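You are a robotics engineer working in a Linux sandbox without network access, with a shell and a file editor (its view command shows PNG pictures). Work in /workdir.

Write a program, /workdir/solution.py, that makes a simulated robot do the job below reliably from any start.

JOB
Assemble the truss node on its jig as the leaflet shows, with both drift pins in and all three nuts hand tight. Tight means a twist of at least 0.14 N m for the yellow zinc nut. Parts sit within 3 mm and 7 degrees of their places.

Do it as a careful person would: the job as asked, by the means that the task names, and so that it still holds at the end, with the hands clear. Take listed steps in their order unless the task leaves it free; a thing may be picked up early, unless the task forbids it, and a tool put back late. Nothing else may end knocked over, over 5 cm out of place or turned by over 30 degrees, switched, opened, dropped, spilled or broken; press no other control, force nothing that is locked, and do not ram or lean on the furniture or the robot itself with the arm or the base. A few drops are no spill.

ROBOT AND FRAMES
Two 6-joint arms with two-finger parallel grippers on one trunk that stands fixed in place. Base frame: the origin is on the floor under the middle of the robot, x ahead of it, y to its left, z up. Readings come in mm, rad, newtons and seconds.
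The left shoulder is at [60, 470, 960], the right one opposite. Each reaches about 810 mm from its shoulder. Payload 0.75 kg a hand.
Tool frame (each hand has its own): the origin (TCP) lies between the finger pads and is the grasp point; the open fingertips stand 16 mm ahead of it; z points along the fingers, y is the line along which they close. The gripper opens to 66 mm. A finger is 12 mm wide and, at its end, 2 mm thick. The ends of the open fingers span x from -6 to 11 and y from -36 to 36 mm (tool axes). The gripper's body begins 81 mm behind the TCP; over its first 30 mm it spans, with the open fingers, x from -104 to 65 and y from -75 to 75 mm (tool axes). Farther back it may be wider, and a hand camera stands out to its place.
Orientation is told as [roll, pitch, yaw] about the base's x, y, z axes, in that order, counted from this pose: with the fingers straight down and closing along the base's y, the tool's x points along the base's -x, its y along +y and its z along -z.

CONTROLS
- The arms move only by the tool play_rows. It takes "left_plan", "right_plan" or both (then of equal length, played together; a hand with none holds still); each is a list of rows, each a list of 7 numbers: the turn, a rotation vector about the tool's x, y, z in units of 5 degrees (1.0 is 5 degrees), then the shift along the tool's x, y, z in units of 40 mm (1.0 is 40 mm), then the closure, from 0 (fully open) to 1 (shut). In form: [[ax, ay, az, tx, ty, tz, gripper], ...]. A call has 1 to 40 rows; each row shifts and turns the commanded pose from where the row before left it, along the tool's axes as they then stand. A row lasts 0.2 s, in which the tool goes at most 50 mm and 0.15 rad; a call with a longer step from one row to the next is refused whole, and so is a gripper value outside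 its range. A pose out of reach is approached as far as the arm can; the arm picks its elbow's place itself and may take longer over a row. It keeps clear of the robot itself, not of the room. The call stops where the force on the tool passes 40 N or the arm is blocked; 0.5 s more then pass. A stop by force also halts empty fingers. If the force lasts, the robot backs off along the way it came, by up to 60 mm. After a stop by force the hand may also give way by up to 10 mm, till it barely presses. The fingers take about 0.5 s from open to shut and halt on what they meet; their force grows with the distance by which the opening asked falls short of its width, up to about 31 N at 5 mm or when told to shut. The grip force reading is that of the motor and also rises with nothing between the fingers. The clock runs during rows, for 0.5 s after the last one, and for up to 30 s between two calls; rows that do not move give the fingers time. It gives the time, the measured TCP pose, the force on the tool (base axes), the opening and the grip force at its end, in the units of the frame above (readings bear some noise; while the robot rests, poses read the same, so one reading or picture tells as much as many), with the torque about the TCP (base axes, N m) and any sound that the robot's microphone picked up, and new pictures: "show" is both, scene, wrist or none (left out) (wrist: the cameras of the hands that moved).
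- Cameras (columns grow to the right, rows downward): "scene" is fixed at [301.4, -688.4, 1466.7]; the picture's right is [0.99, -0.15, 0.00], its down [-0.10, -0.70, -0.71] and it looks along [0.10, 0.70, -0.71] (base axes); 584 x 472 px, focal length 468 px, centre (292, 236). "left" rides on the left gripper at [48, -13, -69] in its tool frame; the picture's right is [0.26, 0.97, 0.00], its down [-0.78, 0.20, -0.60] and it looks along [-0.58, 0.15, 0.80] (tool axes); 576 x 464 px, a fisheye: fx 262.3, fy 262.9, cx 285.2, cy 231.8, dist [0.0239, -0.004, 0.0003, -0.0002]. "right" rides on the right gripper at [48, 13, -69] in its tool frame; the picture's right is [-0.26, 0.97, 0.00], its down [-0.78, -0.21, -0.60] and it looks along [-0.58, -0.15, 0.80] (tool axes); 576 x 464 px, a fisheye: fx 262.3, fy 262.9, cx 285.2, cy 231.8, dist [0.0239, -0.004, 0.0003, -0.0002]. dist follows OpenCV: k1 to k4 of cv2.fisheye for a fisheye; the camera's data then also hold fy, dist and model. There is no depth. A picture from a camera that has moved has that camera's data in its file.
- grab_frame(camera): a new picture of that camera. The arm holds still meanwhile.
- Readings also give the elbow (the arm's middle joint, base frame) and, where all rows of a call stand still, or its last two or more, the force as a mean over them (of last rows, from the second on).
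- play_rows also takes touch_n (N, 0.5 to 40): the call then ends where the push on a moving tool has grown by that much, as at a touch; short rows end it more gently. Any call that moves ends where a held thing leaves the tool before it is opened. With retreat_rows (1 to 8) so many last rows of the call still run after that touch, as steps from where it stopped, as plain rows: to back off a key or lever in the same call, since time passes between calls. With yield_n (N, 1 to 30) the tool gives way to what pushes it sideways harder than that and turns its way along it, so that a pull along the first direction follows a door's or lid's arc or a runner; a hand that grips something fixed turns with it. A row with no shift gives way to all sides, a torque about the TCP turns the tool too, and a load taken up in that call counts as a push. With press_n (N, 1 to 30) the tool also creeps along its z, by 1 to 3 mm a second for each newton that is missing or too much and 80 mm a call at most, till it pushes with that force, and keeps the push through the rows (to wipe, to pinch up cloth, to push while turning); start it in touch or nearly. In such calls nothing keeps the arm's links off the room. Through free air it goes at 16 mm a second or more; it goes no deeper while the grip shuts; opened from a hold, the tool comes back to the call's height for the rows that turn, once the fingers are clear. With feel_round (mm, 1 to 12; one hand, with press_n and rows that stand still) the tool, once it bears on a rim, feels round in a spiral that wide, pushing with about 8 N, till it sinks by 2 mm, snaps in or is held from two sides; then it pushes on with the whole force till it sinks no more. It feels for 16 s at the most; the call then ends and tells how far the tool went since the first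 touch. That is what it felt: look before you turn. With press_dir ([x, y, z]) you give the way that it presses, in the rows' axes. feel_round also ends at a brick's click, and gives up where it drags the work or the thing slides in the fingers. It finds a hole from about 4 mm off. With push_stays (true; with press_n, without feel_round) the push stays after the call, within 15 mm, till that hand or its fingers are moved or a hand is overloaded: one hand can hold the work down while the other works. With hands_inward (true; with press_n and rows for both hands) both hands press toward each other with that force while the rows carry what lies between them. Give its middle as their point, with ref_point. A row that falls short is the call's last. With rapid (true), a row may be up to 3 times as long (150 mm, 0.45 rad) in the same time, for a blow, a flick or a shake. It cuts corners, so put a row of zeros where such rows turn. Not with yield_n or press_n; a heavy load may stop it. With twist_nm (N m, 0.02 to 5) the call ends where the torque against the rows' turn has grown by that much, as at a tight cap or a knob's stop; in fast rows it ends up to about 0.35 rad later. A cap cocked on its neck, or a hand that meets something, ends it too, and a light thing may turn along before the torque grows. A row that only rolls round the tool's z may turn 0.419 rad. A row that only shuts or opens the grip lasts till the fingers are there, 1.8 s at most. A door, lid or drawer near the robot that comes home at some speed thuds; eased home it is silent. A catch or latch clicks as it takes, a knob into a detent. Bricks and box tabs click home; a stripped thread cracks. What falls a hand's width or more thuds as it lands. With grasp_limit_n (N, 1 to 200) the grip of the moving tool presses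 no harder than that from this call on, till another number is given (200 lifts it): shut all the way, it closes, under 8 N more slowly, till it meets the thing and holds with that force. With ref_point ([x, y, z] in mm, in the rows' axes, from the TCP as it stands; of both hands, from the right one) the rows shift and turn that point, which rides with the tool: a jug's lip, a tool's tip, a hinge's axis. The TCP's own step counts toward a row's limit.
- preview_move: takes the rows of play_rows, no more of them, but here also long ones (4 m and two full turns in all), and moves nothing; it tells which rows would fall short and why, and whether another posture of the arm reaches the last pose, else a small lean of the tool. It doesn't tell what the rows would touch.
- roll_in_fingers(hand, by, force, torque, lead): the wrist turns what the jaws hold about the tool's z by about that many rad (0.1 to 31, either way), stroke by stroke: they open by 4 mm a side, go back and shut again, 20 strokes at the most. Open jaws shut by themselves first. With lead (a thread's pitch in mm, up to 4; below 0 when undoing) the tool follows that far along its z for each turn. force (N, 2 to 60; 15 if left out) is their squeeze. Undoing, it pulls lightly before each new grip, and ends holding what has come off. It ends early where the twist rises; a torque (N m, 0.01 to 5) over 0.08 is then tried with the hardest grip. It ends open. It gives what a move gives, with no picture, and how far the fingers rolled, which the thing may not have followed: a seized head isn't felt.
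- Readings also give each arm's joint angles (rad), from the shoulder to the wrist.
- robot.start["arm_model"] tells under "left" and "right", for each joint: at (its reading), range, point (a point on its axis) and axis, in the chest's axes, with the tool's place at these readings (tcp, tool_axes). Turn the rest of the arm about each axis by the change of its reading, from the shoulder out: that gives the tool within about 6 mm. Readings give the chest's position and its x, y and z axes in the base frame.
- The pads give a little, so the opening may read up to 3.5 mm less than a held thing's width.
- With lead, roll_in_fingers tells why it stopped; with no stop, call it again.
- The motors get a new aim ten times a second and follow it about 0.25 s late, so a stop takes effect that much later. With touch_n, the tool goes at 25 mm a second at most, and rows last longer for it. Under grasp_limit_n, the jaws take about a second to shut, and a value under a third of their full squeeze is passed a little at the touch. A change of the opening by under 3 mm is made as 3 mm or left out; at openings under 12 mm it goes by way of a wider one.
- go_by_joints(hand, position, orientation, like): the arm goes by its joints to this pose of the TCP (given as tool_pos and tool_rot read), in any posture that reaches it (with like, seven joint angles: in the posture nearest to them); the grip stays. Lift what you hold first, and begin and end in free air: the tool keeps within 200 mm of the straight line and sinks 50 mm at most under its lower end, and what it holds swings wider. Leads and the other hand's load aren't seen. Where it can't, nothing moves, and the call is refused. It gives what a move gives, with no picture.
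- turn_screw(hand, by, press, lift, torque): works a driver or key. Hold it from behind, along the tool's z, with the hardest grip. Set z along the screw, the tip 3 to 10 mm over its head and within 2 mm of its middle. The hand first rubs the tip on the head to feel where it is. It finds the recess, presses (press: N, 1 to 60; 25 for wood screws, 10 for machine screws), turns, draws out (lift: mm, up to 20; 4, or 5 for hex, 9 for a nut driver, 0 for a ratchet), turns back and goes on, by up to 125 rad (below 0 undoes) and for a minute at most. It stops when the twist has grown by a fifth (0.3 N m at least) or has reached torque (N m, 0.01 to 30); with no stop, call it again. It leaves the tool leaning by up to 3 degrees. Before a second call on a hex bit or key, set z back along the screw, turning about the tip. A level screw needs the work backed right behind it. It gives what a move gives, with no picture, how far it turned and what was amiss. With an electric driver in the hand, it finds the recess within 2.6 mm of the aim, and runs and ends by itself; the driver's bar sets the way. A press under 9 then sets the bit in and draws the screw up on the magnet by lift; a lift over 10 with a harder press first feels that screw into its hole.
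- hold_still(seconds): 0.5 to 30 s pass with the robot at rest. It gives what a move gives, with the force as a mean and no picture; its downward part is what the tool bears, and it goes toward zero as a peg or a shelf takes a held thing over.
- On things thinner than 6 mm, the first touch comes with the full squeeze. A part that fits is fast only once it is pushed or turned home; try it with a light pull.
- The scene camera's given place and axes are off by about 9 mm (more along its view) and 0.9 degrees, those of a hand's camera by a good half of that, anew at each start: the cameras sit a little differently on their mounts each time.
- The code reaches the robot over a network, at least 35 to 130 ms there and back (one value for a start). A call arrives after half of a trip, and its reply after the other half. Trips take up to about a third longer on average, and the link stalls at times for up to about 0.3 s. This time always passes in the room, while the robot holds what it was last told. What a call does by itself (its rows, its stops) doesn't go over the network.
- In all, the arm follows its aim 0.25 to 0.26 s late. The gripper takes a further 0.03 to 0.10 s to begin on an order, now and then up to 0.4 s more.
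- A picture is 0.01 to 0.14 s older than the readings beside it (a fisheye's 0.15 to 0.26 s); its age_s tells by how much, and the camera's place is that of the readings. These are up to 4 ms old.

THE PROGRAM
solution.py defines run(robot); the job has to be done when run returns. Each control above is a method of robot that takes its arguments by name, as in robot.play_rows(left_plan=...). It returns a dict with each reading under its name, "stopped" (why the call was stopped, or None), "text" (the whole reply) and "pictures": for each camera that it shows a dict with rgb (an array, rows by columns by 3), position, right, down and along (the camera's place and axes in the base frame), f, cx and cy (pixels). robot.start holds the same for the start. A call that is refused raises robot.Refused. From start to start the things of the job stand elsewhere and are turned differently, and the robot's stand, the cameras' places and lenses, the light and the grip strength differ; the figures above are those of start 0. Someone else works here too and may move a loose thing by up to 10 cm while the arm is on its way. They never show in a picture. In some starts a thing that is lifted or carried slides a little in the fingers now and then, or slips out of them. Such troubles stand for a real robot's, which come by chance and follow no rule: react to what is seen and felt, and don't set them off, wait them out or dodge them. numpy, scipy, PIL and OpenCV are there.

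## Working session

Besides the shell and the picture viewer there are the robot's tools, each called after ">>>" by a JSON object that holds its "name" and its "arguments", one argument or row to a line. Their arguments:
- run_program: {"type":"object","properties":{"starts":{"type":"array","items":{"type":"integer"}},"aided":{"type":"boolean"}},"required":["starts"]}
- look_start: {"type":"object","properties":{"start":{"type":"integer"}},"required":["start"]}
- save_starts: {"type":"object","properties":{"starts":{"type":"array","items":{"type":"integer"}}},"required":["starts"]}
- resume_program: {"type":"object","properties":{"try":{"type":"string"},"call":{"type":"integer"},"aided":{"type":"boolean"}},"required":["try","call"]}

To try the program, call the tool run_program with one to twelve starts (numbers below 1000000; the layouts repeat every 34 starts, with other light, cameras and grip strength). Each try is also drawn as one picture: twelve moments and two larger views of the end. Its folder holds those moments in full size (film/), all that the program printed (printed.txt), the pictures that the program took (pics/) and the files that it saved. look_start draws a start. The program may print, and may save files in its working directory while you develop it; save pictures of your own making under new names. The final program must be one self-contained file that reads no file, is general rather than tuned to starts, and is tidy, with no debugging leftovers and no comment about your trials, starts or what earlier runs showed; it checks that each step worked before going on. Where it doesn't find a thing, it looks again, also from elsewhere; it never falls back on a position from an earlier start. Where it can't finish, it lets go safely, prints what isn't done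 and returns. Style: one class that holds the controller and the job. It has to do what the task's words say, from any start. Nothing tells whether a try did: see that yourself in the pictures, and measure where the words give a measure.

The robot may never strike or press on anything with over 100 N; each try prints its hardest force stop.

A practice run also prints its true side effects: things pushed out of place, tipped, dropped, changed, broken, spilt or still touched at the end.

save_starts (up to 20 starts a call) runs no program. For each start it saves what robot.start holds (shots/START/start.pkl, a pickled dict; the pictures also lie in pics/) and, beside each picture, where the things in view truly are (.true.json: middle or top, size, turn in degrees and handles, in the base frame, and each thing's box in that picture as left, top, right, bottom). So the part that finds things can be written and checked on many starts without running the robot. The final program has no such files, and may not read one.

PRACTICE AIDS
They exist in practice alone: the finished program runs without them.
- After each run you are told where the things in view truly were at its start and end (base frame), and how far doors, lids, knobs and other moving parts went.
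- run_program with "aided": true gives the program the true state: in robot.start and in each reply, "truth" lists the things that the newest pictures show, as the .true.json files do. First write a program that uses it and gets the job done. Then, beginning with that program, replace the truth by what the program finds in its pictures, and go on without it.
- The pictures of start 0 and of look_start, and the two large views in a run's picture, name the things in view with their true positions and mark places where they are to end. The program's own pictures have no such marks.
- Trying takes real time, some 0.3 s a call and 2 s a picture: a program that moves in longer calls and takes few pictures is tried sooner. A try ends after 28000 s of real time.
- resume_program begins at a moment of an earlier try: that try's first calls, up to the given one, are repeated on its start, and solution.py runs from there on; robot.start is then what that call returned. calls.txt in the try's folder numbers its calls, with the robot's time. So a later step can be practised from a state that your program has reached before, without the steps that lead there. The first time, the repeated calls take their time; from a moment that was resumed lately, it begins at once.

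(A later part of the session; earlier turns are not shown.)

```bash
cd /workdir && cat arm.py things.py
```

```text
from vis import *


# ---------------------------------------------------------------- the arms

DOWN = rot_y(np.pi)
UPPER_ARM, ELBOW_OFFSET, FOREARM, HAND = 300.0, 59.5, 300.0, 199.72
ELBOW_BEND = np.arctan2(ELBOW_OFFSET, UPPER_ARM)
JOINTS_LOW = np.array([-1.2, -0.9, 0.55, -2.4, 0.15, -2.88])
JOINTS_HIGH = np.array([1.6, 1.19, 2.6, 2.4, 2.1, 2.88])
TIP = np.array([3.4, 0, 15.8])
WIDEST = 66.0
SHOULDER_LIMIT = 14.6  # N m: with more weight on it the shoulder can hold and lower the arm, but not lift it


def forward(arm, joints):
    """The tool's pose at these joint angles (or at each row of them)."""
    waist, shoulder, elbow, roll, pitch, spin = np.moveaxis(joints, -1, 0)
    return (shift(*arm.shoulder) @ rot_z(-arm.side * waist) @ rot_y(shoulder) @ shift(ELBOW_OFFSET, 0, UPPER_ARM)
            @ rot_y(elbow) @ shift(z=FOREARM) @ rot_z(-arm.side * roll) @ rot_y(pitch) @ rot_z(-arm.side * spin)
            @ shift(z=HAND))


def backward(arm, tool):
    """Joint angles for tool poses, elbow up; a pose out of reach gives an elbow just beyond its limit."""
    wrist = place_of(tool) - HAND * tool[..., :3, 2] - arm.shoulder
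    upper = np.hypot(UPPER_ARM, ELBOW_OFFSET)
    cosine = (length(wrist) ** 2 - upper ** 2 - FOREARM ** 2) / (2 * upper * FOREARM)
    bend = np.arccos(np.clip(cosine, -1, np.cos(JOINTS_LOW[2] - ELBOW_BEND - 0.07)))
    bearing = np.arctan2(wrist[..., 1], wrist[..., 0])
    upper_pitch = (np.arctan2(length(wrist[..., :2]), wrist[..., 2])
                   - np.arctan2(FOREARM * np.sin(bend), upper + FOREARM * np.cos(bend)))
    rest = rot_y(-upper_pitch - bend) @ rot_z(-bearing) @ tool
    return np.stack([-arm.side * bearing, upper_pitch - ELBOW_BEND, bend + ELBOW_BEND,
                     -arm.side * np.arctan2(rest[..., 1, 2], rest[..., 0, 2]),
                     np.arccos(np.clip(rest[..., 2, 2], -1, 1)),
                     -arm.side * np.arctan2(rest[..., 2, 1], -rest[..., 2, 0])], -1)


def tool_jacobian(arm, joints):
    """The tool's twist, in its own axes, for a change of each joint."""
    tools = forward(arm, joints + np.vstack([np.zeros(6), 1e-5 * np.eye(6)]))
    return to_twist(inverse(tools[0]) @ tools[1:]).T * 1e5


def weights(arm, joints, mass):
    """The torques on the joints, in N m, from the arm's own weight and from a mass in kg at the tool."""
    joints = joints[..., None, :] + np.vstack([np.zeros(6), 1e-5 * np.eye(6)])
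    tools = forward(arm, joints)
    elbow = UPPER_ARM * np.cos(joints[..., 1]) - ELBOW_OFFSET * np.sin(joints[..., 1])
    wrist, tool = tools[..., 2, 3] - HAND * tools[..., 2, 2], tools[..., 2, 3]
    return [981 * (lumps[..., 1:] - lumps[..., :1]) for lumps in (1.16 * elbow + 1.135 * wrist + 0.46 * tool, mass * tool)]


def shoulder_load(arm, joints, mass):
    return -sum(weights(arm, joints, mass))[..., 1]


def sag(arm, joints):
    """How far the motors' aims must lead the joints to bear the weight."""
    own, load = weights(arm, joints, arm.load)
    return (own * (0, 2.15, 1.7, 5, 5, 0) + load * (0, 4.5, 6, 10, 10, 0)) / 1000


def friction(arm, joints):
    """How much further the aims must lead to make the joints move."""
    borne = np.abs(sum(weights(arm, joints, arm.load)))
    return arm.stickiness * ((2.4, 0, 0, 2.3, 2.5, 2.5) + borne * (0, 1.55, 1.5, 2.5, 2.5, 0) + 0.2) / 1000


def read_joints(arm, reply):
    """Joint angles from a reply, sharpened by the tool's pose, which is given more finely."""
    joints = np.delete(reply[arm.name + '_joint angles'], 2)
    axes = Rotation.from_euler('xyz', reply[arm.name + '_tool_rot']).as_matrix()
    error = to_twist(inverse(forward(arm, joints)) @ pose(reply[arm.name + '_tool_pos'], axes) @ DOWN)
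    weight = np.repeat([0.01, 1], 3)
    rows = np.vstack([tool_jacobian(arm, joints) * weight[:, None], np.eye(6)])
    return joints + np.linalg.lstsq(rows, np.r_[error * weight, np.zeros(6)], rcond=None)[0]


def strain(joints):
    """Cost of a posture: it rises near the limits and near a straight elbow or wrist, and is endless beyond them."""
    room = np.minimum(joints - JOINTS_LOW, JOINTS_HIGH - joints)
    closeness = ramp(room, np.array([0.2, 0.1, 0.3, 1.2, 0.4, 0.5]), 0)
    cost = (closeness ** 2 + 4 * closeness ** 10).sum(-1)
    return np.where((room > 0).all(-1), cost + 0.03 * np.abs(joints[..., 5]), np.inf)


def make_finger():
    """The finger on the tool's +y side, shut: a wedge with a round bulge at its root, and the carriage behind."""
    wedge = solid([ring([(-22.7, 6.0), (19.5, 6.0), (19.7, 27.5), (-22.7, 27.5)], -42),
                   ring([(-1.6, 0.07), (8.45, 0.07), (8.25, 1.9), (-1.6, 1.9)], TIP[2])], DARK, step=2)
    across, along = circle(1.0).T
    bulge = solid([np.c_[16.35 + 9.85 * across, 6.85 - along, -50.15 + 9.85 * along],
                   np.c_[16.35 + 11.05 * across, 25.2 + 1.2 * across - 0.35 * along, -50.15 + 11.05 * along]], DARK)
    bulge.paint = np.where(bulge.points[:, 0] > 17, DARK, BLUE)
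    out = join(wedge, bulge)
    out.hulls += solid([ring(oblong(-28, 27, 8, 26), -85), ring(oblong(-23, 20, 6, 26), -42)], DARK).hulls
    return out


FINGER = make_finger()
FINGER_POINTS = np.vstack([FINGER.hulls[0].corners, thinned(FINGER.points[FINGER.points[:, 2] > -15], 5),
                           thinned(FINGER.points[FINGER.points[:, 2] <= -15], 12)])
BODY_POINTS = np.vstack([grid((-30, 0, 35), np.linspace(-75, 75, 7), [-78]), grid((-106, -80, -55), (-42, 0, 42), [-81]),
                         grid((38, 66), (-34, 0, 34), [-60]), grid((-106, 66), (-50, 50), [-135])])


def fingers(width):
    return join(moved(FINGER, shift(y=width / 2)), moved(FINGER, shift(y=-width / 2) @ np.diag([1.0, -1, 1, 1])))


def hand_points(widths):
    """Points on the hand at this opening, or at each of these."""
    finger = FINGER_POINTS + np.multiply.outer(widths, (0, 0.5, 0))[..., None, :]
    body = np.broadcast_to(BODY_POINTS, np.shape(widths) + BODY_POINTS.shape)
    return np.concatenate([finger, finger * (1, -1, 1), body], -2)


def finger_probe(width):
    """Points on the fingers' edges, set a little inward, and points in the air round their tips."""
    shape = fingers(width)
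    outward = unit(shape.face_a + shape.face_b)
    wedge = (shape.paint == DARK) & (shape.points[:, 2] > -38)
    around = (shape.points + 3 * outward)[wedge & (shape.points[:, 2] > -15)]
    return make_probe(thinned((shape.points - outward)[wedge], 4), DARK, thinned(around, 3), DARK)
from arm import *


# ---------------------------------------------------------------- the jig; its origin is under the chord's middle

TABLE = 740.0
PLATE_TOP, GUSSET_TOP, CHORD_TOP, STUD_TOP = 12.0, 36.0, 52.0, 58.5
TUBE_LINE, LEFT_LINE, RIGHT_LINE = rot_z(0.0), rot_z(45 * DEGREE), rot_z(-45 * DEGREE)
STUDS = [TUBE_LINE @ shift(75), LEFT_LINE @ shift(95), RIGHT_LINE @ shift(95)]
SOCKETS = [LEFT_LINE @ shift(225), RIGHT_LINE @ shift(195)]
PITCH = 1.75  # of the studs' thread
LEAD, FLAT = PITCH / (2 * np.pi), np.pi / 3  # how far a nut sinks in one rad; the angle from one flat to the next
THREAD = 10.0  # how far over its seat a nut catches the thread


def make_jig():
    plate = oblong(-29.6, 224.6, -195, 195)
    pieces = [
        solid([ring(plate, 0), ring(plate, PLATE_TOP - 0.8), ring(plate - 0.8 * np.sign(plate), PLATE_TOP)], BLUE, 5),
        moved(prism(oblong(PLATE_TOP, CHORD_TOP, -24.9, 24.9, 1.7), -180, 180, RED, step=5),
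              pose((0, 0, 0), [[0, 1, 0], [0, 0, 1], [1, 0, 0]])),
        prism([(24, -115), (59.7, -115), (101.7, -73), (101.7, 73), (59.7, 115), (24, 115)], 27.7, GUSSET_TOP, RED),
        block(188.3, 205.3, -25.5, 25.5, PLATE_TOP, 22, BLUE, creases=True),
        block(188.3, 205.3, 19.1, 25.5, 22, 40, BLUE, creases=True),
        block(188.3, 205.3, -25.5, -19.1, 22, 40, BLUE, creases=True)]
    stud = solid([ring(circle(radius, 16), z) for radius, z in ((5.95, GUSSET_TOP), (5.95, 55.5), (5.1, STUD_TOP))],
                 GREY, step=2.5, creases=True)
    pieces += [moved(stud, frame) for frame in STUDS]
    for x, y, _ in place_of(np.array(SOCKETS)):
        pieces += [block(x - 18.8, x + 18.8, y - 18.8, y + 18.8, PLATE_TOP, GUSSET_TOP, BLUE, creases=True),
                   bore(6.75, PLATE_TOP, GUSSET_TOP, BLUE, (x, y))]
    return join(*pieces)


def jig_probe(shape):
    spots = grid(np.arange(-20, 220, 17), np.arange(-187, 190, 22))
    red = distance(ring(spots, 32), shape.hulls[1:3]) < -4
    blue = distance(ring(spots, 32), shape.hulls[1:3]) > 15
    around = thinned(block(-45, 240, -210, 210, 0, 1, step=10).points, 25)
    return make_probe(np.vstack([ring(spots[red], GUSSET_TOP), ring(spots[blue], PLATE_TOP)]),
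                      np.repeat([RED, BLUE], [red.sum(), blue.sum()]), around, BLUE)


JIG = Record(shape=make_jig())
JIG.probe = jig_probe(JIG.shape)
JIG_COLOUR = np.array([4.62, 4.73, 4.82])  # the mean of the logarithms of its blue and its red in white light

# The leaflet leans back from its front edge, where its origin is.
LEAFLET = Record(
    shape=solid([ring(oblong(0, 195, -212, 212), 0), ring(oblong(132, 140, -212, 212), 268)], GREY, 20),
    probe=make_probe(
        [(z / 2, y, z) for z in (5, 20, 60, 130, 200) for y in np.linspace(-204, 204, 9)], GREY,
        [(-10, y, 0) for y in np.linspace(-200, 200, 12)] + [(z / 2, y, z) for y in (-225, 225) for z in (3, 20, 60)],
        GREY),
    seats=[])


# ---------------------------------------------------------------- the parts; z is along a part's hole or a pin

def grip(at, tilt, depth=TIP[2], offset=TIP[0]):
    """The tool's pose when it closes along y on the point at, which lies this far along the fingers."""
    return shift(*at) @ rot_y(tilt) @ DOWN @ shift(-offset, 0, -depth)


def flat_grips(width, bottom, limit, edge=0.0, cost=0.0, base=np.eye(4)):
    """Grips on a flat part with the fingertips' lower corner at the height bottom: pose, width and cost of each.

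    In a tilted grip that corner comes nearer to the part's middle by edge.
    """
    grips = []
    for tilt in np.arange(-limit, limit + 1, 5) * DEGREE:
        toward = np.clip(tilt / (10 * DEGREE), -1, 1) * edge
        height = bottom + 5 * np.abs(np.sin(tilt)) - toward * np.sin(tilt)
        grips.append((base @ grip((0, 0, height), tilt, offset=TIP[0] - toward), width, cost + (tilt / 0.5) ** 2))
    return grips


def make_grips(grips):
    frames, widths, costs = (np.array(column) for column in zip(*grips))
    return Record(frames=frames, widths=widths, costs=costs)


def make_kind(name, count, paint, shape, holes, mass, twins, variants, stances, grips):
    """A kind of part.

    holes: their places along x. twins: turns that leave the part as it was. variants: turns that its paint alone
    hardly shows. stances: ways it may lie, each with the lowest and highest its middle may be over the table.
    """
    corners = np.vstack([hull.corners for hull in shape.hulls])
    half, random = corners.max(0), np.random.default_rng(0)
    cloud = random.uniform(-half - 7, half + 7, (20000, 3))
    outside = distance(cloud, shape.hulls)
    level = np.abs(cloud[:, 2]) < (2 if holes else np.inf)
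    metal = level & (outside < -0.7) & np.all([length(cloud[:, :2] - (x, 0)) > 6.8 for x in holes], axis=0)
    probe = make_probe(cloud[metal][:60], paint, cloud[level & (outside > 3) & (outside < 7)][:60], paint)
    end = (half[0] - 20, 0, 0) if half[0] > 20 else (0, 0, max(0.6 * half[2], 15))
    return Record(name=name, count=count, paint=paint, shape=shape, mass=mass, twins=twins, variants=variants,
                  holes=holes, stances=stances, grips=make_grips(grips), half=half, ends=np.outer((1, -1), end), probe=probe,
                  area=4 * np.sort(half)[1:].prod(), points=thinned(np.vstack([corners, shape.points]), 5))


def either_way_up(frames):
    return np.concatenate([frames, rot_x(np.pi) @ frames])


def make_tube():
    tab = prism([(-80, -17), (-77, -19.9), (-3, -19.9), (-3, 19.9), (-77, 19.9), (-80, 17)], -3.9, 3.9, RED,
                creases=True)
    pipe = moved(prism(circle(16.85, 40), -20, 80, RED, creases=True), rot_y(np.pi / 2))
    grips = [(shift(12 + 6 * abs(tilt)) @ rot_x(roll) @ rot_z(flip) @ grip((0, 0, 0), tilt, depth, 2.5), 33.7,
              (tilt / 0.6) ** 2 + roll ** 2 + 1.5 * (depth > 6))
             for roll in np.arange(-60, 61, 10) * DEGREE for tilt in np.arange(-40, 41, 10) * DEGREE
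             for flip in (0, np.pi) for depth in (6, 11)]
    variants = (rot_z(turns(2))[:, None] @ rot_x(np.array([0, -35, 35]) * DEGREE)).reshape(-1, 4, 4)
    return make_kind('tube strut', 1, RED, join(tab, pipe, bore(6.75, -3.9, 3.9, RED, (-60, 0))), [-60], 0.42,
                     rot_x(turns(2)), variants, [(rot_x(roll * DEGREE), 15, 50) for roll in (-38, 0, 38)], grips)


def make_brace(name, paint, half, mass):
    holes = [20 - half, half - 20]
    shape = join(prism(oblong(0.2 - half, half - 0.2, -19.8, 19.8, 3), -3.95, 3.95, paint),
                 *(bore(6.85, -3.95, 3.95, paint, (x, 0)) for x in holes))
    return make_kind(name, 1, paint, shape, holes, mass, either_way_up(rot_z(turns(2))), rot_z(turns(1)),
                     [(np.eye(4), 3, 58)], flat_grips(40, -6.0, 45) + flat_grips(40, -3.2, 45, cost=0.3))


def make_pin():
    shape = solid([ring(circle(radius, 16), z) for radius, z in ((3.9, -42.5), (6.3, -27.5), (6.3, 27.5), (3.9, 42.5))],
                  DARK, step=2)
    end_on = 35 * DEGREE  # at this tilt the hand's camera looks along the pin
    grips = [(grip((0, 0, station), tilt, depth, 2.5), 12.6,
              (tilt + 0.4) ** 2 + 2 * ramp(abs(tilt - end_on), 0.7, 0.2) + (depth > 7) * 0.3 + abs(station - 14) / 100)
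             for station in (4, 14, 22) for depth in (7, 13) for tilt in np.arange(-70, 71, 10) * DEGREE]
    return make_kind('drift pin', 2, DARK, shape, [], 0.07, rot_z(turns(24)), rot_z(turns(1)),
                     [(np.eye(4), 52, 55), (rot_y(np.pi / 2), 5, 58)], grips)


def make_washer():
    shape = join(prism(circle(14.05), -1.5, 1.5, GREY, creases=True), bore(6.4, -1.5, 1.5, GREY))
    return make_kind('washer', 3, GREY, shape, [0], 0.01, either_way_up(rot_z(turns(24))), rot_z(turns(1)),
                     [(np.eye(4), 1, 55)], flat_grips(28, -2.8, 30, 2.5) + flat_grips(28, -1.4, 30, 2.5, 0.5))


def make_nut():
    shape = join(prism(circle(10.95, 6), -4.9, 4.9, ZINC, step=2, creases=True), bore(5.9, -4.9, 4.9, ZINC))
    grips = flat_grips(19, -3.0, 35, 1.5) + flat_grips(21.9, -3.0, 55, 1.5, 3.0, rot_z(np.pi / 6))
    grips += flat_grips(19, -3.0, 20, 0, 0.7, shift(3.5)) + flat_grips(19, -3.0, 20, 0, 0.7, shift(-3.5))
    return make_kind('nut', 3, ZINC, shape, [0], 0.015, either_way_up(rot_z(turns(6))), rot_z(turns(18)[:3]),
                     [(np.eye(4), 4, 20), (np.eye(4), 20, 64), (rot_x(np.pi / 2), 8, 25)], grips)


TUBE, PIN, WASHER, NUT = make_tube(), make_pin(), make_washer(), make_nut()
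LONG_BRACE, SHORT_BRACE = make_brace('long brace', GREY, 85, 0.41), make_brace('short brace', YELLOW, 70, 0.33)
KINDS = [LONG_BRACE, SHORT_BRACE, WASHER, TUBE, PIN, NUT]
SPANNER = make_grips(flat_grips(19, -1.8, 35, 1.5))  # grips on a nut that is on its stud

# The wooden stands hardly show on the wooden table; they are placed by the parts on their seats.
HOLDER = Record(shape=join(block(-110.5, 114.5, -85, 85, 0, 10), block(54, 114.5, -85, 85, 10, 40),
                           block(-3, 3, -80, 80, 10, 18)),
                seats=[(WASHER, (0, y, 19.5)) for y in (-58, 0, 58)] + [(PIN, (85, y, 52.5)) for y in (-40, 40)])
REST = Record(shape=join(block(-125, 125, -100, 100, 0, 8), block(-122, 41, 40, 50, 8, 21),
                         block(-122, 41, -50, -40, 8, 21), block(53, 122, -45, -35, 8, 21)),
              seats=[(LONG_BRACE, (-85, 0, 25)), (SHORT_BRACE, (0, 0, 25))])


def make_steps():
    """The leaflet's steps: each part's place on the jig, the stud or socket it meets, and how far down it slides.

    frames: poses in which it may be brought there, at these costs; a brace that leans a little drops flat.
    turn: how far it is turned to catch the thread. shows: whether it stands out from what it lies on.
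    """
    def step(name, kind, line, along, height, axis, entry):
        frame, rolls = line @ shift(along, 0, height), np.array([0, -4, 4, -8, 8] if 'brace' in name else [0])
        return Record(name=name, kind=kind, frame=frame, axis=axis @ shift(z=55), entry=entry, misses=0,
                      frames=frame @ (kind.variants if kind is NUT else rot_x(rolls * DEGREE)),
                      costs=np.abs(rolls)[:, None] * 0.45, turn=40 * DEGREE * (kind is NUT), shows=name != 'left washer')

    steps = [step('tube strut', TUBE, TUBE_LINE, 135, 40, STUDS[0], 22.5),
             step('long brace', LONG_BRACE, LEFT_LINE, 160, 40, STUDS[1], 22.5),
             step('short brace', SHORT_BRACE, RIGHT_LINE, 145, 40, STUDS[2], 22.5)]
    steps += [step(side + ' drift pin', PIN, socket, 0, 54.5, socket, 32)
              for side, socket in zip(('left', 'right'), SOCKETS)]
    for kind, height, entry in ((WASHER, 45.5, 14.5), (NUT, 52, 11.5)):
        steps += [step(f'{side} {kind.name}', kind, stud, 0, height, stud, entry)
                  for side, stud in zip(('middle', 'left', 'right'), STUDS)]
    return steps


def make_spots(kind):
    """Where a part may be put down, on the chord or on the table before it: poses on the jig and their costs."""
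    stances, headings, rows = [rot_y(np.pi / 2 * (kind is PIN))], turns(16), [(0, CHORD_TOP, 0)]
    if kind is TUBE:
        stances, headings = rot_x(np.array([0, -35, 35]) * DEGREE), np.array([-105, -90, -75, 75, 90, 105]) * DEGREE
        rows = [(-78, 0, 0)]
    elif kind is WASHER or kind is NUT:
        headings, rows = turns(12)[:2], rows + [(-68, 0, 0.5)]
    spots = [(shift(x, y, z + kind.half[1 if kind is PIN else 2]) @ rot_z(yaw) @ stance,
              cost + np.sin(yaw) ** 2 * (kind is PIN) + abs(stance[2, 1]))
             for x, z, cost in rows for y in np.arange(-150, 151, 20) for yaw in headings for stance in stances]
    return np.array([frame for frame, _ in spots]), np.array([cost for _, cost in spots])
```

```bash
cd /workdir && sed -n 1,450p job.py
```

```text
from things import *


# ---------------------------------------------------------------- the job

class TrussJob:
    """Both arms, what is known of the bench, and the steps of the leaflet."""

    SURVEY = [(320, 110, 960, -20), (490, 110, 960, -30), (570, 370, 960, 0), (380, 390, 960, 0)]
    PARKING = (330, 450, 950, 0)
    HOVER = 45.0  # how far above its grip the hand looks at a part
    GAP = 5.0  # between a part and each finger, before the grip
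    ASIDE = [(0, 0), (0, 0), (1.2, 0), (-1.2, 0), (0, 1.2), (0, -1.2)]  # where the tries at a stud or socket aim
    TIGHT = 0.2  # N m: the 0.14 that is asked for, and a margin for the wrist's friction

    def __init__(self, robot):
        self.robot, self.random = robot, np.random.default_rng(0)
        self.arms = [self.make_arm('left', 1, 0), self.make_arm('right', -1, 12)]
        self.leaflet, self.furniture, self.parts, self.lost = None, [], [], None
        self.clear_calibration()
        self.take_readings(robot.start)

    # ------------------------------------------------------------ moving

    @staticmethod
    def make_arm(name, side, first):
        return Record(name=name, side=side, shoulder=np.array([60.0, 470 * side, 960]),
                      slot=slice(first, first + 6), camera_slot=slice(first + 6, first + 12),
                      aim=None, drift=np.zeros(6), stickiness=np.ones(6),
                      opening=WIDEST, held=None, load=0.0, parked=True)

    def take_readings(self, reply):
        for arm in self.arms:
            arm.joints, arm.width = read_joints(arm, reply), reply[arm.name + '_width']
            arm.twist = -forward(arm, arm.joints)[:3, 2] @ reply[arm.name + '_ft_torque']

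    def tool(self, arm):
        return forward(arm, arm.joints + arm.offsets)

    def solve(self, arm, tools):
        """The joint readings at which the tool truly has these poses."""
        return backward(arm, tools) - arm.offsets

    def lead(self, arm, joints):
        """How far the aims must lead these joint angles, friction aside."""
        return arm.drift + sag(arm, joints)

    def play(self, arm, aims, opening, **stops):
        """Sends the motors through these aims, one to a row if the step allows; gives why they stopped, or None."""
        way = [arm.aim]
        for aim in aims:
            step = to_twist(inverse(forward(arm, way[-1])) @ forward(arm, aim))
            lift = np.interp(shoulder_load(arm, aim, arm.load), (12, 13.5, SHOULDER_LIMIT), (0.11, 0.035, 0.012))
            count = max(length(step[:3]) / 46, length(step[3:]) / 0.14, (way[-1] - aim)[1] / lift)
            way += list(np.linspace(way[-1], aim, 2 + int(count))[1:])
        for first in range(0, len(way) - 1, 40):
            batch = np.array(way[first:first + 41])
            tools = forward(arm, batch)
            steps = to_twist(inverse(tools[:-1]) @ tools[1:])
            rows = np.c_[steps[:, 3:] / (5 * DEGREE), steps[:, :3] / 40, np.full(len(steps), 1 - opening / WIDEST)]
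            reply = self.robot.play_rows(**{arm.name + '_plan': rows.tolist()}, **stops)
            self.take_readings(reply)
            arm.aim, arm.opening = batch[-1], opening
            if reply['stopped']:
                self.set_aim(arm, arm.joints + self.lead(arm, arm.joints) - arm.drift)
                return reply['stopped']
        return None

    def set_aim(self, arm, aim):
        """Rows only add to the commanded pose, so small errors gather in it; this sets it outright."""
        tool = forward(arm, aim)
        angles = Rotation.from_matrix((tool @ DOWN)[:3, :3]).as_euler('xyz')
        try:
            reply = self.robot.go_by_joints(hand=arm.name, position=place_of(tool).tolist(),
                                            orientation=angles.tolist(), like=np.insert(aim, 2, 0).tolist())
        except self.robot.Refused:
            reply, aim = self.robot.hold_still(seconds=0.5), arm.joints
        self.take_readings(reply)
        arm.aim, arm.drift = aim, np.zeros(6)

    def follow(self, arm, way, pace=28.0, opening=None, free=True, **stops):
        """Goes through these joint angles at so many mm a row, with the aims leading by sag and friction.

        A free move teaches the leads, and a stop in it is a mishap; any other move gives why it stopped, or None.
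        """
        way = np.vstack([arm.joints, np.clip(way, JOINTS_LOW - 0.08, JOINTS_HIGH + 0.02)])
        tools = forward(arm, way)
        steps = to_twist(inverse(tools[:-1]) @ tools[1:])
        angles = np.maximum(length(steps[:, 3:]), np.abs(np.diff(way, axis=0)).max(1))
        legs = np.maximum(length(steps[:, :3]) / pace, angles / min(0.125, pace / 100))
        along = np.r_[0, np.cumsum(legs + 1e-6)]
        speeds = np.r_[0.3, 0.7, np.ones(int(along[-1])), 0.6, 0.25][-2 - int(2 * along[-1]):]
        joints = np.array([np.interp(np.cumsum(speeds) / speeds.sum() * along[-1], along, column)
                           for column in way.T]).T
        lean_in = np.clip((arm.aim - arm.joints - self.lead(arm, arm.joints)) / friction(arm, arm.joints), -1, 1)
        aims, turning, run = [], arm.joints, np.zeros(6)
        for row, lead, band in zip(joints, self.lead(arm, joints), friction(arm, joints)):
            moves = (np.abs(row - turning) > 0.001) | ((row - turning) * run > 0)
            run = np.where(moves, np.where((row - turning) * run > 0, run, 0) + row - turning, run)
            lean_in, turning = np.where(moves, np.sign(run), lean_in), np.where(moves, row, turning)
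            aims.append(turning + lead + band * lean_in)
        stop = self.play(arm, aims + aims[-1:], arm.opening if opening is None else opening, **stops)
        self.loosen(arm, 0.0003 + 0.002 * min(np.abs(way[-1] - way[0]).sum(), 1) if self.jig else 0)
        if free and stop:
            raise RuntimeError(f'the {arm.name} arm was {stop}')
        if free:
            lag, band = arm.aim - arm.joints - self.lead(arm, arm.joints), friction(arm, arm.joints)
            sliding = np.abs(run) > 0.004
            error = np.clip(lag - np.where(sliding, band * lean_in, np.clip(lag, -band, band)), -0.02, 0.02)
            arm.drift = arm.drift + 0.5 * error
            arm.stickiness += 0.2 * sliding * lean_in * error / np.maximum(band, 0.01)
            arm.stickiness = np.clip(arm.stickiness, 0.6, 1.5)
        return stop

    def go(self, arm, tool, pace=15.0, opening=None, free=True):
        """Takes the tool straight to this pose; elbow and wrist make up for a shoulder too burdened to lift."""
        start, shares = self.tool(arm), np.linspace(0, 1, 7)[1:, None]
        way = self.solve(arm, start @ from_twist(shares * to_twist(inverse(start) @ tool)))
        if shoulder_load(arm, arm.joints, arm.load) > SHOULDER_LIMIT - 0.3:
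            slopes = tool_jacobian(arm, arm.joints + arm.offsets) * np.repeat([1, 80], 3)[:, None]
            instead = np.insert(np.linalg.lstsq(np.delete(slopes, 1, 1), -slopes[:, 1], rcond=None)[0], 1, 1)
            way += np.outer(np.maximum(arm.joints[1] - way[:, 1], 0), instead)
        self.follow(arm, way, pace, opening, free)

    def miss(self, arm, tool, point):
        """How far this point would be from its place, if it rode with the tool to where the tool now is."""
        return carry(self.tool(arm) @ inverse(tool), [point])[0] - point

    def settle(self, arm, tool, point, within, pace=15.0, opening=None):
        """Goes to a pose, and again, while friction leaves the point further off than so many mm along x, y and z."""
        for _ in range(4):
            if length(self.miss(arm, tool, point) / within) > 1:
                self.go(arm, tool, pace, opening)

    def travel(self, arm, tool, opening=None):
        """Goes to a pose over everything on the table, no higher than it must."""
        for other in self.arms:
            if other is not arm and not other.parked:
                self.park(other)
        if shoulder_load(arm, arm.joints, arm.load) > SHOULDER_LIMIT:
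            self.draw_in(arm)
        self.set_aim(arm, arm.aim - arm.drift)
        ends, hulls = np.array([self.tool(arm), tool]), self.obstacles() if self.jig else []
        points = hand_points(max(arm.opening, arm.width, opening or 0))
        if arm.held:
            points = np.vstack([points, carry(arm.held.frame, arm.held.kind.points)])
        for rise in (0, 20, 45, 75, 110, 150):
            raised = shift(z=np.maximum(ends[:, 2, 3].min() + rise - ends[:, 2, 3], 0)) @ ends
            way = np.linspace(*self.solve(arm, raised), 30)
            swept = carry(forward(arm, way + arm.offsets), points)
            room = np.minimum(nearness(swept, hulls, 25), swept[..., 2] - TABLE).min(1)
            if (room > np.minimum(np.linspace(10, 80, 30), np.linspace(80, 10, 30)).clip(0, 20)).all():
                break
        arm.parked = False
        self.follow(arm, [*way, self.solve(arm, tool)], 28 if arm.held else 35, opening)

    def lift(self, arm, height):
        self.go(arm, shift(z=height) @ self.tool(arm), 12)

    def draw_in(self, arm):
        """Relieves the shoulder: the elbow lifts the load, the wrist folds it inward, and then the arm comes back."""
        raised = np.r_[arm.joints[:2], max(arm.joints[2] - 0.4, JOINTS_LOW[2] + 0.05), arm.joints[3:]]
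        tool, outward = forward(arm, raised), rot_z(-arm.side * raised[0])
        along = (inverse(outward) @ tool)[:3, 2]
        wrist = shift(*place_of(tool) - HAND * tool[:3, 2]) @ outward
        folded = backward(arm, wrist @ rot_y(np.arctan2(along[0], -along[2]) + 0.25) @ inverse(wrist) @ tool)
        self.follow(arm, [raised, np.r_[raised[:3], folded[3:]]], 20)
        self.follow(arm, arm.joints + (0, -0.3, 0.5, 0, -0.4, 0), 20)

    @staticmethod
    def stand(arm, x, y, z, yaw):
        """An upright pose of the tool, given for the left arm and mirrored for the right."""
        return shift(x, y * arm.side, z) @ rot_z(yaw * arm.side * DEGREE) @ DOWN

    def park(self, arm):
        self.travel(arm, self.stand(arm, *self.PARKING))
        arm.parked = True

    def set_fingers(self, arm, opening):
        self.play(arm, [arm.aim] * 2, opening)

    def set_load(self, arm, load):
        self.loosen(arm, 0.015 * abs(load - arm.load))
        arm.load = load

    # ------------------------------------------------------------ calibrating

    def clear_calibration(self):
        """The covariance, doubt, covers each arm's joint offsets and camera mount, and then the jig's pose."""
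        self.jig = None
        self.doubt = block_diag(*[np.eye(6) * (2 * DEGREE) ** 2, spread(5, 0.6)] * 2,
                                spread((15, 15, 0.3), (0.03, 0.03, 3)))
        for arm in self.arms:
            arm.offsets, arm.camera, arm.gains = np.zeros(6), None, np.ones(3, np.float32)

    def loosen(self, arm, angle):
        """Allows for the joints' offsets changing with posture and load."""
        self.doubt[arm.slot, arm.slot] += np.eye(6) * angle ** 2

    def snap(self, arm):
        view = make_view(self.robot.grab_frame(camera=arm.name)['pictures'][arm.name], arm.gains)
        if arm.camera is None:
            arm.camera = inverse(self.tool(arm)) @ view.frame
        view.arm, view.joints, view.width = arm, arm.joints, arm.width
        return self.place_view(view)

    def place_view(self, view):
        """Puts the view where the latest calibration has it."""
        arm = view.arm
        view.frame = forward(arm, view.joints + arm.offsets) @ arm.camera
        view.fingers = moved_hulls(fingers(view.width).hulls, inverse(arm.camera))
        return view

    def obstacles(self, *ignored):
        """The hulls of the jig, the stands, the leaflet and the parts that lie somewhere, in the base frame."""
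        bodies = [self.jig] + self.furniture + [part for part in self.parts if not part.arm]
        return [hull for body in bodies if not any(body is other for other in ignored)
                for hull in moved_hulls(body.kind.shape.hulls, body.frame)]

    def blockers(self, view, *bodies):
        """What may hide these bodies in this view, in the camera's frame."""
        hulls, held = view.fingers + moved_hulls(self.obstacles(*bodies), inverse(view.frame)), view.arm.held
        if held and held is not bodies[0]:
            hulls += moved_hulls(held.kind.shape.hulls, inverse(view.arm.camera) @ held.frame)
        return hulls

    def match(self, view, kind, guess, doubt, blockers):
        """Fits a shape near a guess in the camera's frame; if that goes badly, its paint is searched for first."""
        fit = track(view, kind.shape, guess, doubt, blockers)
        if fit.share < 0.65:
            start, _ = climb(evidence, [view], kind, view.frame @ guess, doubt, self.random)
            other = track(view, kind.shape, guess, doubt, blockers, start=inverse(view.frame) @ start)
            fit = other if other.count > fit.count else fit
        return fit

    def calibrate(self, view, kind, guess, slope, blockers, least):
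        """Learns offsets, mounts and the jig's pose from a fit of the fingers or the jig, if enough edges match."""
        back = adjoint(inverse(guess))
        slope[:, view.arm.camera_slot] = -back
        expected = slope @ self.doubt @ slope.T + back @ spread(0.15, 0.07) @ back.T
        fit = self.match(view, kind, guess, expected, blockers)
        if fit.share < 0.4 or fit.count < least:
            return False
        change, self.doubt = absorb(self.doubt, slope, expected, guess, fit)
        for arm in self.arms:
            arm.offsets = arm.offsets + change[arm.slot]
            arm.camera = arm.camera @ from_twist(change[arm.camera_slot])
        if self.jig:
            nudge = from_twist(to_twist(self.jig.frame @ from_twist(change[-6:]) @ inverse(self.jig.frame)))
            for body in [self.jig] + self.furniture + [part for part in self.parts if not part.arm]:
                body.frame = nudge @ body.frame
        self.place_view(view)
        return True

    def calibrate_on_fingers(self, view):
        hand = Record(shape=fingers(view.width), probe=finger_probe(view.width))
        bare = Record(**{**vars(view), 'fingers': [], 'open': None})
        return self.calibrate(bare, hand, inverse(view.arm.camera), np.zeros((6, len(self.doubt))), [], 90)

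    def calibrate_on_jig(self, view, least):
        """A hand with a pin often sees little of the jig, so the braces on it then serve as well."""
        arm, guess = view.arm, inverse(self.place_view(view).frame) @ self.jig.frame
        pinning = arm.held and arm.held.kind is PIN
        braces = [part for part in self.parts if pinning and part.step and 'brace' in part.step]
        shape = join(JIG.shape, *(moved(part.kind.shape, inverse(self.jig.frame) @ part.frame) for part in braces))
        slope = np.eye(len(self.doubt))[-6:]
        slope[:, arm.slot] = -adjoint(inverse(arm.camera @ guess)) @ tool_jacobian(arm, view.joints + arm.offsets)
        blockers = self.blockers(view, self.jig, *braces)
        return self.calibrate(view, Record(shape=shape, probe=JIG.probe), guess, slope, blockers, least)

    def find_upright(self, kind, views, low, high):
        """The best pose on the table, within these bounds of x, y and yaw, and its evidence."""
        x, y, yaw = self.random.uniform(low, high, (3000, 3)).T
        poses = shift(x, y, TABLE) @ rot_z(yaw)
        start = poses[evidence(views, kind, poses).argmax()]
        return climb(evidence, views, kind, start, spread((15, 20, 0.01), (0.01, 0.01, 4)), self.random)

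    def find_jig(self, views):
        """Finds the cameras' mounts from the fingers, then the jig, and from that the joints' offsets."""
        for view in views:
            self.calibrate_on_fingers(view)
        frame, score = self.find_upright(JIG, [self.place_view(view) for view in views], (250, -250, -0.4),
                                         (500, 250, 0.4))
        if score < 1:
            return False
        self.jig = Record(kind=JIG, frame=frame)
        views = sorted(views, key=lambda view: -evidence([view], JIG, frame[None])[0])
        for arm in self.arms:
            self.balance(arm, [view for view in views if view.arm is arm])
        missed = [view for view in views if not self.calibrate_on_jig(view, 200)]
        missed = [view for view in missed if not self.calibrate_on_jig(view, 60)]
        return all(sum(view.arm is arm for view in views) > sum(view.arm is arm for view in missed)
                   for arm in self.arms)

    def balance(self, arm, views):
        """Sets the camera's colour gains so that the jig's two paints look as they should."""
        logs = []
        for paint in (BLUE, RED):
            points = carry(self.jig.frame, JIG.probe.points[(JIG.probe.paint == paint) & (JIG.probe.weight > 0)])
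            colours = np.vstack([colours_at(view, points, paint) for view in views])
            if len(colours) < 10:
                return
            logs.append(np.median(np.log(colours + 4), 0))
        gains = np.exp(JIG_COLOUR - np.mean(logs, 0)).astype(np.float32)
        arm.gains = arm.gains * gains
        for view in views:
            view.rgb, view.paints = view.rgb * gains, None

    # ------------------------------------------------------------ finding the parts

    def see(self, view, part, noise=0.15):
        """Fits a part to a view whose own place is good to so many mm, and takes the result if it is sound."""
        guess = inverse(view.arm.camera if part.arm else view.frame) @ part.frame
        back = adjoint(inverse(guess))
        expected = part.doubt + back @ spread(noise, noise / 5) @ back.T
        fit = self.match(view, part.kind, guess, expected, self.blockers(view, part.source or part))
        if fit.share > 0.35 and fit.count > 8:
            change, part.doubt = absorb(part.doubt, np.eye(6), expected, guess, fit)
            part.frame = part.frame @ from_twist(change)
        return fit

    def examine(self, kind, frame, views, mm, noise, source=None):
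        """The best fit to the views of a part that lies near this pose: flat or upright, unless it plainly leans."""
        weights = np.array([evidence([view], kind, frame[None])[0] for view in views])
        views = [views[i] for i in np.argsort(-weights)[:3] if weights[i] > 0.25 * weights.max()] or views[:1]
        starts = [(frame @ variant, 1.0) for variant in kind.variants]
        if kind is TUBE:
            clear, doubt = self.without_alike(views, kind, source), spread((3 * mm, 1.5 * mm, 1.5 * mm), (12, 5, 5))
            starts = [climb(overlap, clear, kind, start, doubt, self.random, 9, 64) for start, _ in starts]
            starts = [(start, 1.0) for start, _ in sorted(starts, key=lambda pair: -pair[1])[:3]]
        elif kind is not PIN or lean(frame) < 25 * DEGREE:
            starts += [(levelled(frame) @ variant, 1.5 if lean(frame) < 20 * DEGREE else 1.1) for variant in kind.variants]
        if kind is WASHER or kind is NUT:
            starts += [(mirrored(levelled(frame) @ variant, place_of(views[0].frame)), 0.8) for variant in kind.variants]
        trials = []
        for start, bonus in starts:
            tilt = 0.3 if bonus > 1 else 10
            trial = Record(kind=kind, frame=start, doubt=spread(mm, (tilt, tilt, 10)), arm=None, source=source,
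                           step=None, fast=False)
            fits = [self.see(view, trial, noise) for view in views]
            trial.count = sum(fit.count for fit in fits)
            trial.share = trial.count / max(sum(fit.seen for fit in fits), 12)
            if kind is TUBE:
                bonus -= 0.7 * paint_share(views, carry(trial.frame, ring(circle(3, 8, (*kind.holes, 0)), 2)), RED)
            trials.append((trial.count * trial.share ** 2 * bonus, trial))
        return max(trials, key=lambda pair: pair[0])[1]

    def without_alike(self, views, kind, *ignored):
        """Copies of the views in which known things of this kind's paint don't count."""
        alike = [hull for hull in self.obstacles(*ignored)
                 if hull.paint == kind.paint or (hull.paint, kind.paint) == (YELLOW, ZINC)]
        return [without(view, alike) for view in views]

    def candidates(self, kind, views):
        """Poses where the views show the paint and outline of this kind, the likeliest first."""
        obstacles, views, poses, doubts, found = self.obstacles(), self.without_alike(views, kind), [], [], []
        for stance, low, high in kind.stances:
            count, rise = (20 if kind.half.max() < 20 else 100), np.abs(stance[2, :3]) @ kind.half / 2
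            spots = np.vstack([painted_spots(view, kind.paint, TABLE + low, TABLE + high + rise, kind.area, count,
                                             self.random) for view in views])
            spots = spots[(np.abs(spots[:, :2] - (500, 0)) < (370, 700)).all(1) & (distance(spots, obstacles) > -3)]
            spots[:, 2] = np.minimum(spots[:, 2], TABLE + high)
            if kind is NUT:
                spots = spots[self.gaps(spots - (0, 0, 2 * rise), self.leaflet) < 8]
            poses += list(shift(*spots.T) @ rot_z(self.random.uniform(0, 2 * np.pi, len(spots))) @ stance)
            doubts += [spread(np.minimum(2 + kind.half / 8, (high - low) / 2), 2 if high - low < 5 else 8)] * len(spots)
        poses = np.reshape(poses, (-1, 4, 4))
        scores = evidence(views, kind, poses)
        while len(found) < 2 * kind.count + 3 and scores.max(initial=0) > 0.15:
            best = scores.argmax()
            found.append(climb(evidence, views, kind, poses[best], doubts[best], self.random, 8, 100))
            scores[distance(carry(inverse(found[-1][0]), place_of(poses)), kind.shape.hulls) < 8] = 0
            scores[length(place_of(poses) - place_of(poses[best])) < 12] = 0
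        return sorted(found, key=lambda pair: -pair[1])

    def gaps(self, points, *ignored):
        """How far each point is from the table and from all that stands on it."""
        return np.minimum(distance(points, self.obstacles(*ignored)), points[..., 2] - TABLE)

    def is_free(self, kind, frame):
        """Whether a part could be at this pose: not within another thing, and not one that is known already."""
        inside = self.gaps(carry(frame, kind.probe.points[kind.probe.weight > 0])) < -4
        others = [length(place_of(part.frame) - place_of(frame)) for part in self.parts
                  if part.kind is kind and not part.arm]
        return inside.mean() < (0.55 if kind is PIN and lean(frame) < 0.3 else 0.25) and min(others, default=99) > 15

    def likelihood(self, part):
        """How likely a part is to lie as it seems to: best on a seat, and hardly in the air."""
        seats = [carry(body.frame, [seat])[0] for body in self.furniture
                 for kind, seat in body.kind.seats if kind is part.kind]
        if any(length(seat - place_of(part.frame)) < 12 for seat in seats):
            return 4.0
        afloat = self.gaps(carry(part.frame, part.kind.points), self.leaflet).min()
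        return ramp(afloat, *((13, 4) if part.kind is NUT else (60, 18))) * (0.7 if lean(part.frame) > 0.2 else 1)

    def missing(self, kind):
        return kind.count - sum(part.kind is kind for part in self.parts)

    def find_parts(self, views, kinds):
        """Adds the missing parts of these kinds that the views show."""
        for kind in filter(self.missing, kinds):
            found = []
            for frame, score in self.candidates(kind, views):
                if score > 0.4 and self.is_free(kind, frame):
                    part = self.examine(kind, frame, views, 4, 1.0)
                    part.score = part.count * score * self.likelihood(part)
                    found.append(part)
            for part in sorted(found, key=lambda part: -part.score):
                if self.missing(kind) and part.share > 0.3 and part.score > 0 and self.is_free(kind, part.frame):
                    self.parts.append(part)
            self.find_stands()

    def find_stands(self):
        """Places each stand so that as many loose parts as possible lie on its seats."""
        for stand in (HOLDER, REST):
            pairs = [(np.array(seat), place_of(part.frame)) for kind, seat in stand.seats
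                     for part in self.parts if part.kind is kind and not part.arm]
            known = next((body for body in self.furniture if body.kind is stand), None)
            frames = [known.frame] if known else []
            for (seat_a, at_a), (seat_b, at_b) in combinations(pairs, 2):
                yaw = wrap(np.arctan2(*(at_b - at_a)[1::-1]) - np.arctan2(*(seat_b - seat_a)[1::-1]))
                if abs(yaw) < 70 * DEGREE and length(seat_b - seat_a) > 1:
                    frames.append(shift(*(at_a + at_b)[:2] / 2, TABLE) @ rot_z(yaw) @ shift(*-(seat_a + seat_b)[:2] / 2))
            counts = [sum(length(carry(frame, [seat])[0] - at) < 7 for seat, at in pairs) for frame in frames]
            if max(counts, default=0) >= 2:
                self.furniture = [body for body in self.furniture if body is not known]
                self.furniture.append(Record(kind=stand, frame=frames[np.argmax(counts)]))

    def look(self, arm):
        view = self.snap(arm)
        self.calibrate_on_jig(view, 15)
        return view

    def look_round(self, arm, aside):
        views = []
        for x, y, z, yaw in self.SURVEY:
            self.travel(arm, shift(*aside) @ self.stand(arm, x, y, z, yaw), WIDEST)
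            views.append(self.look(arm) if self.jig else self.snap(arm))
        return views

    def survey(self):
        for arm in self.arms:
            self.set_aim(arm, self.solve(arm, self.stand(arm, *self.PARKING)))
        views = [view for arm in self.arms for view in self.look_round(arm, self.random.uniform(-12, 12, 3))]
        if not self.find_jig(views):
            self.clear_calibration()
            raise RuntimeError("the jig wasn't found")
        views = [self.place_view(view) for view in views]
        frame, score = self.find_upright(LEAFLET, views, (560, -300, -0.5), (850, 300, 0.5))
        if score > 1:
```

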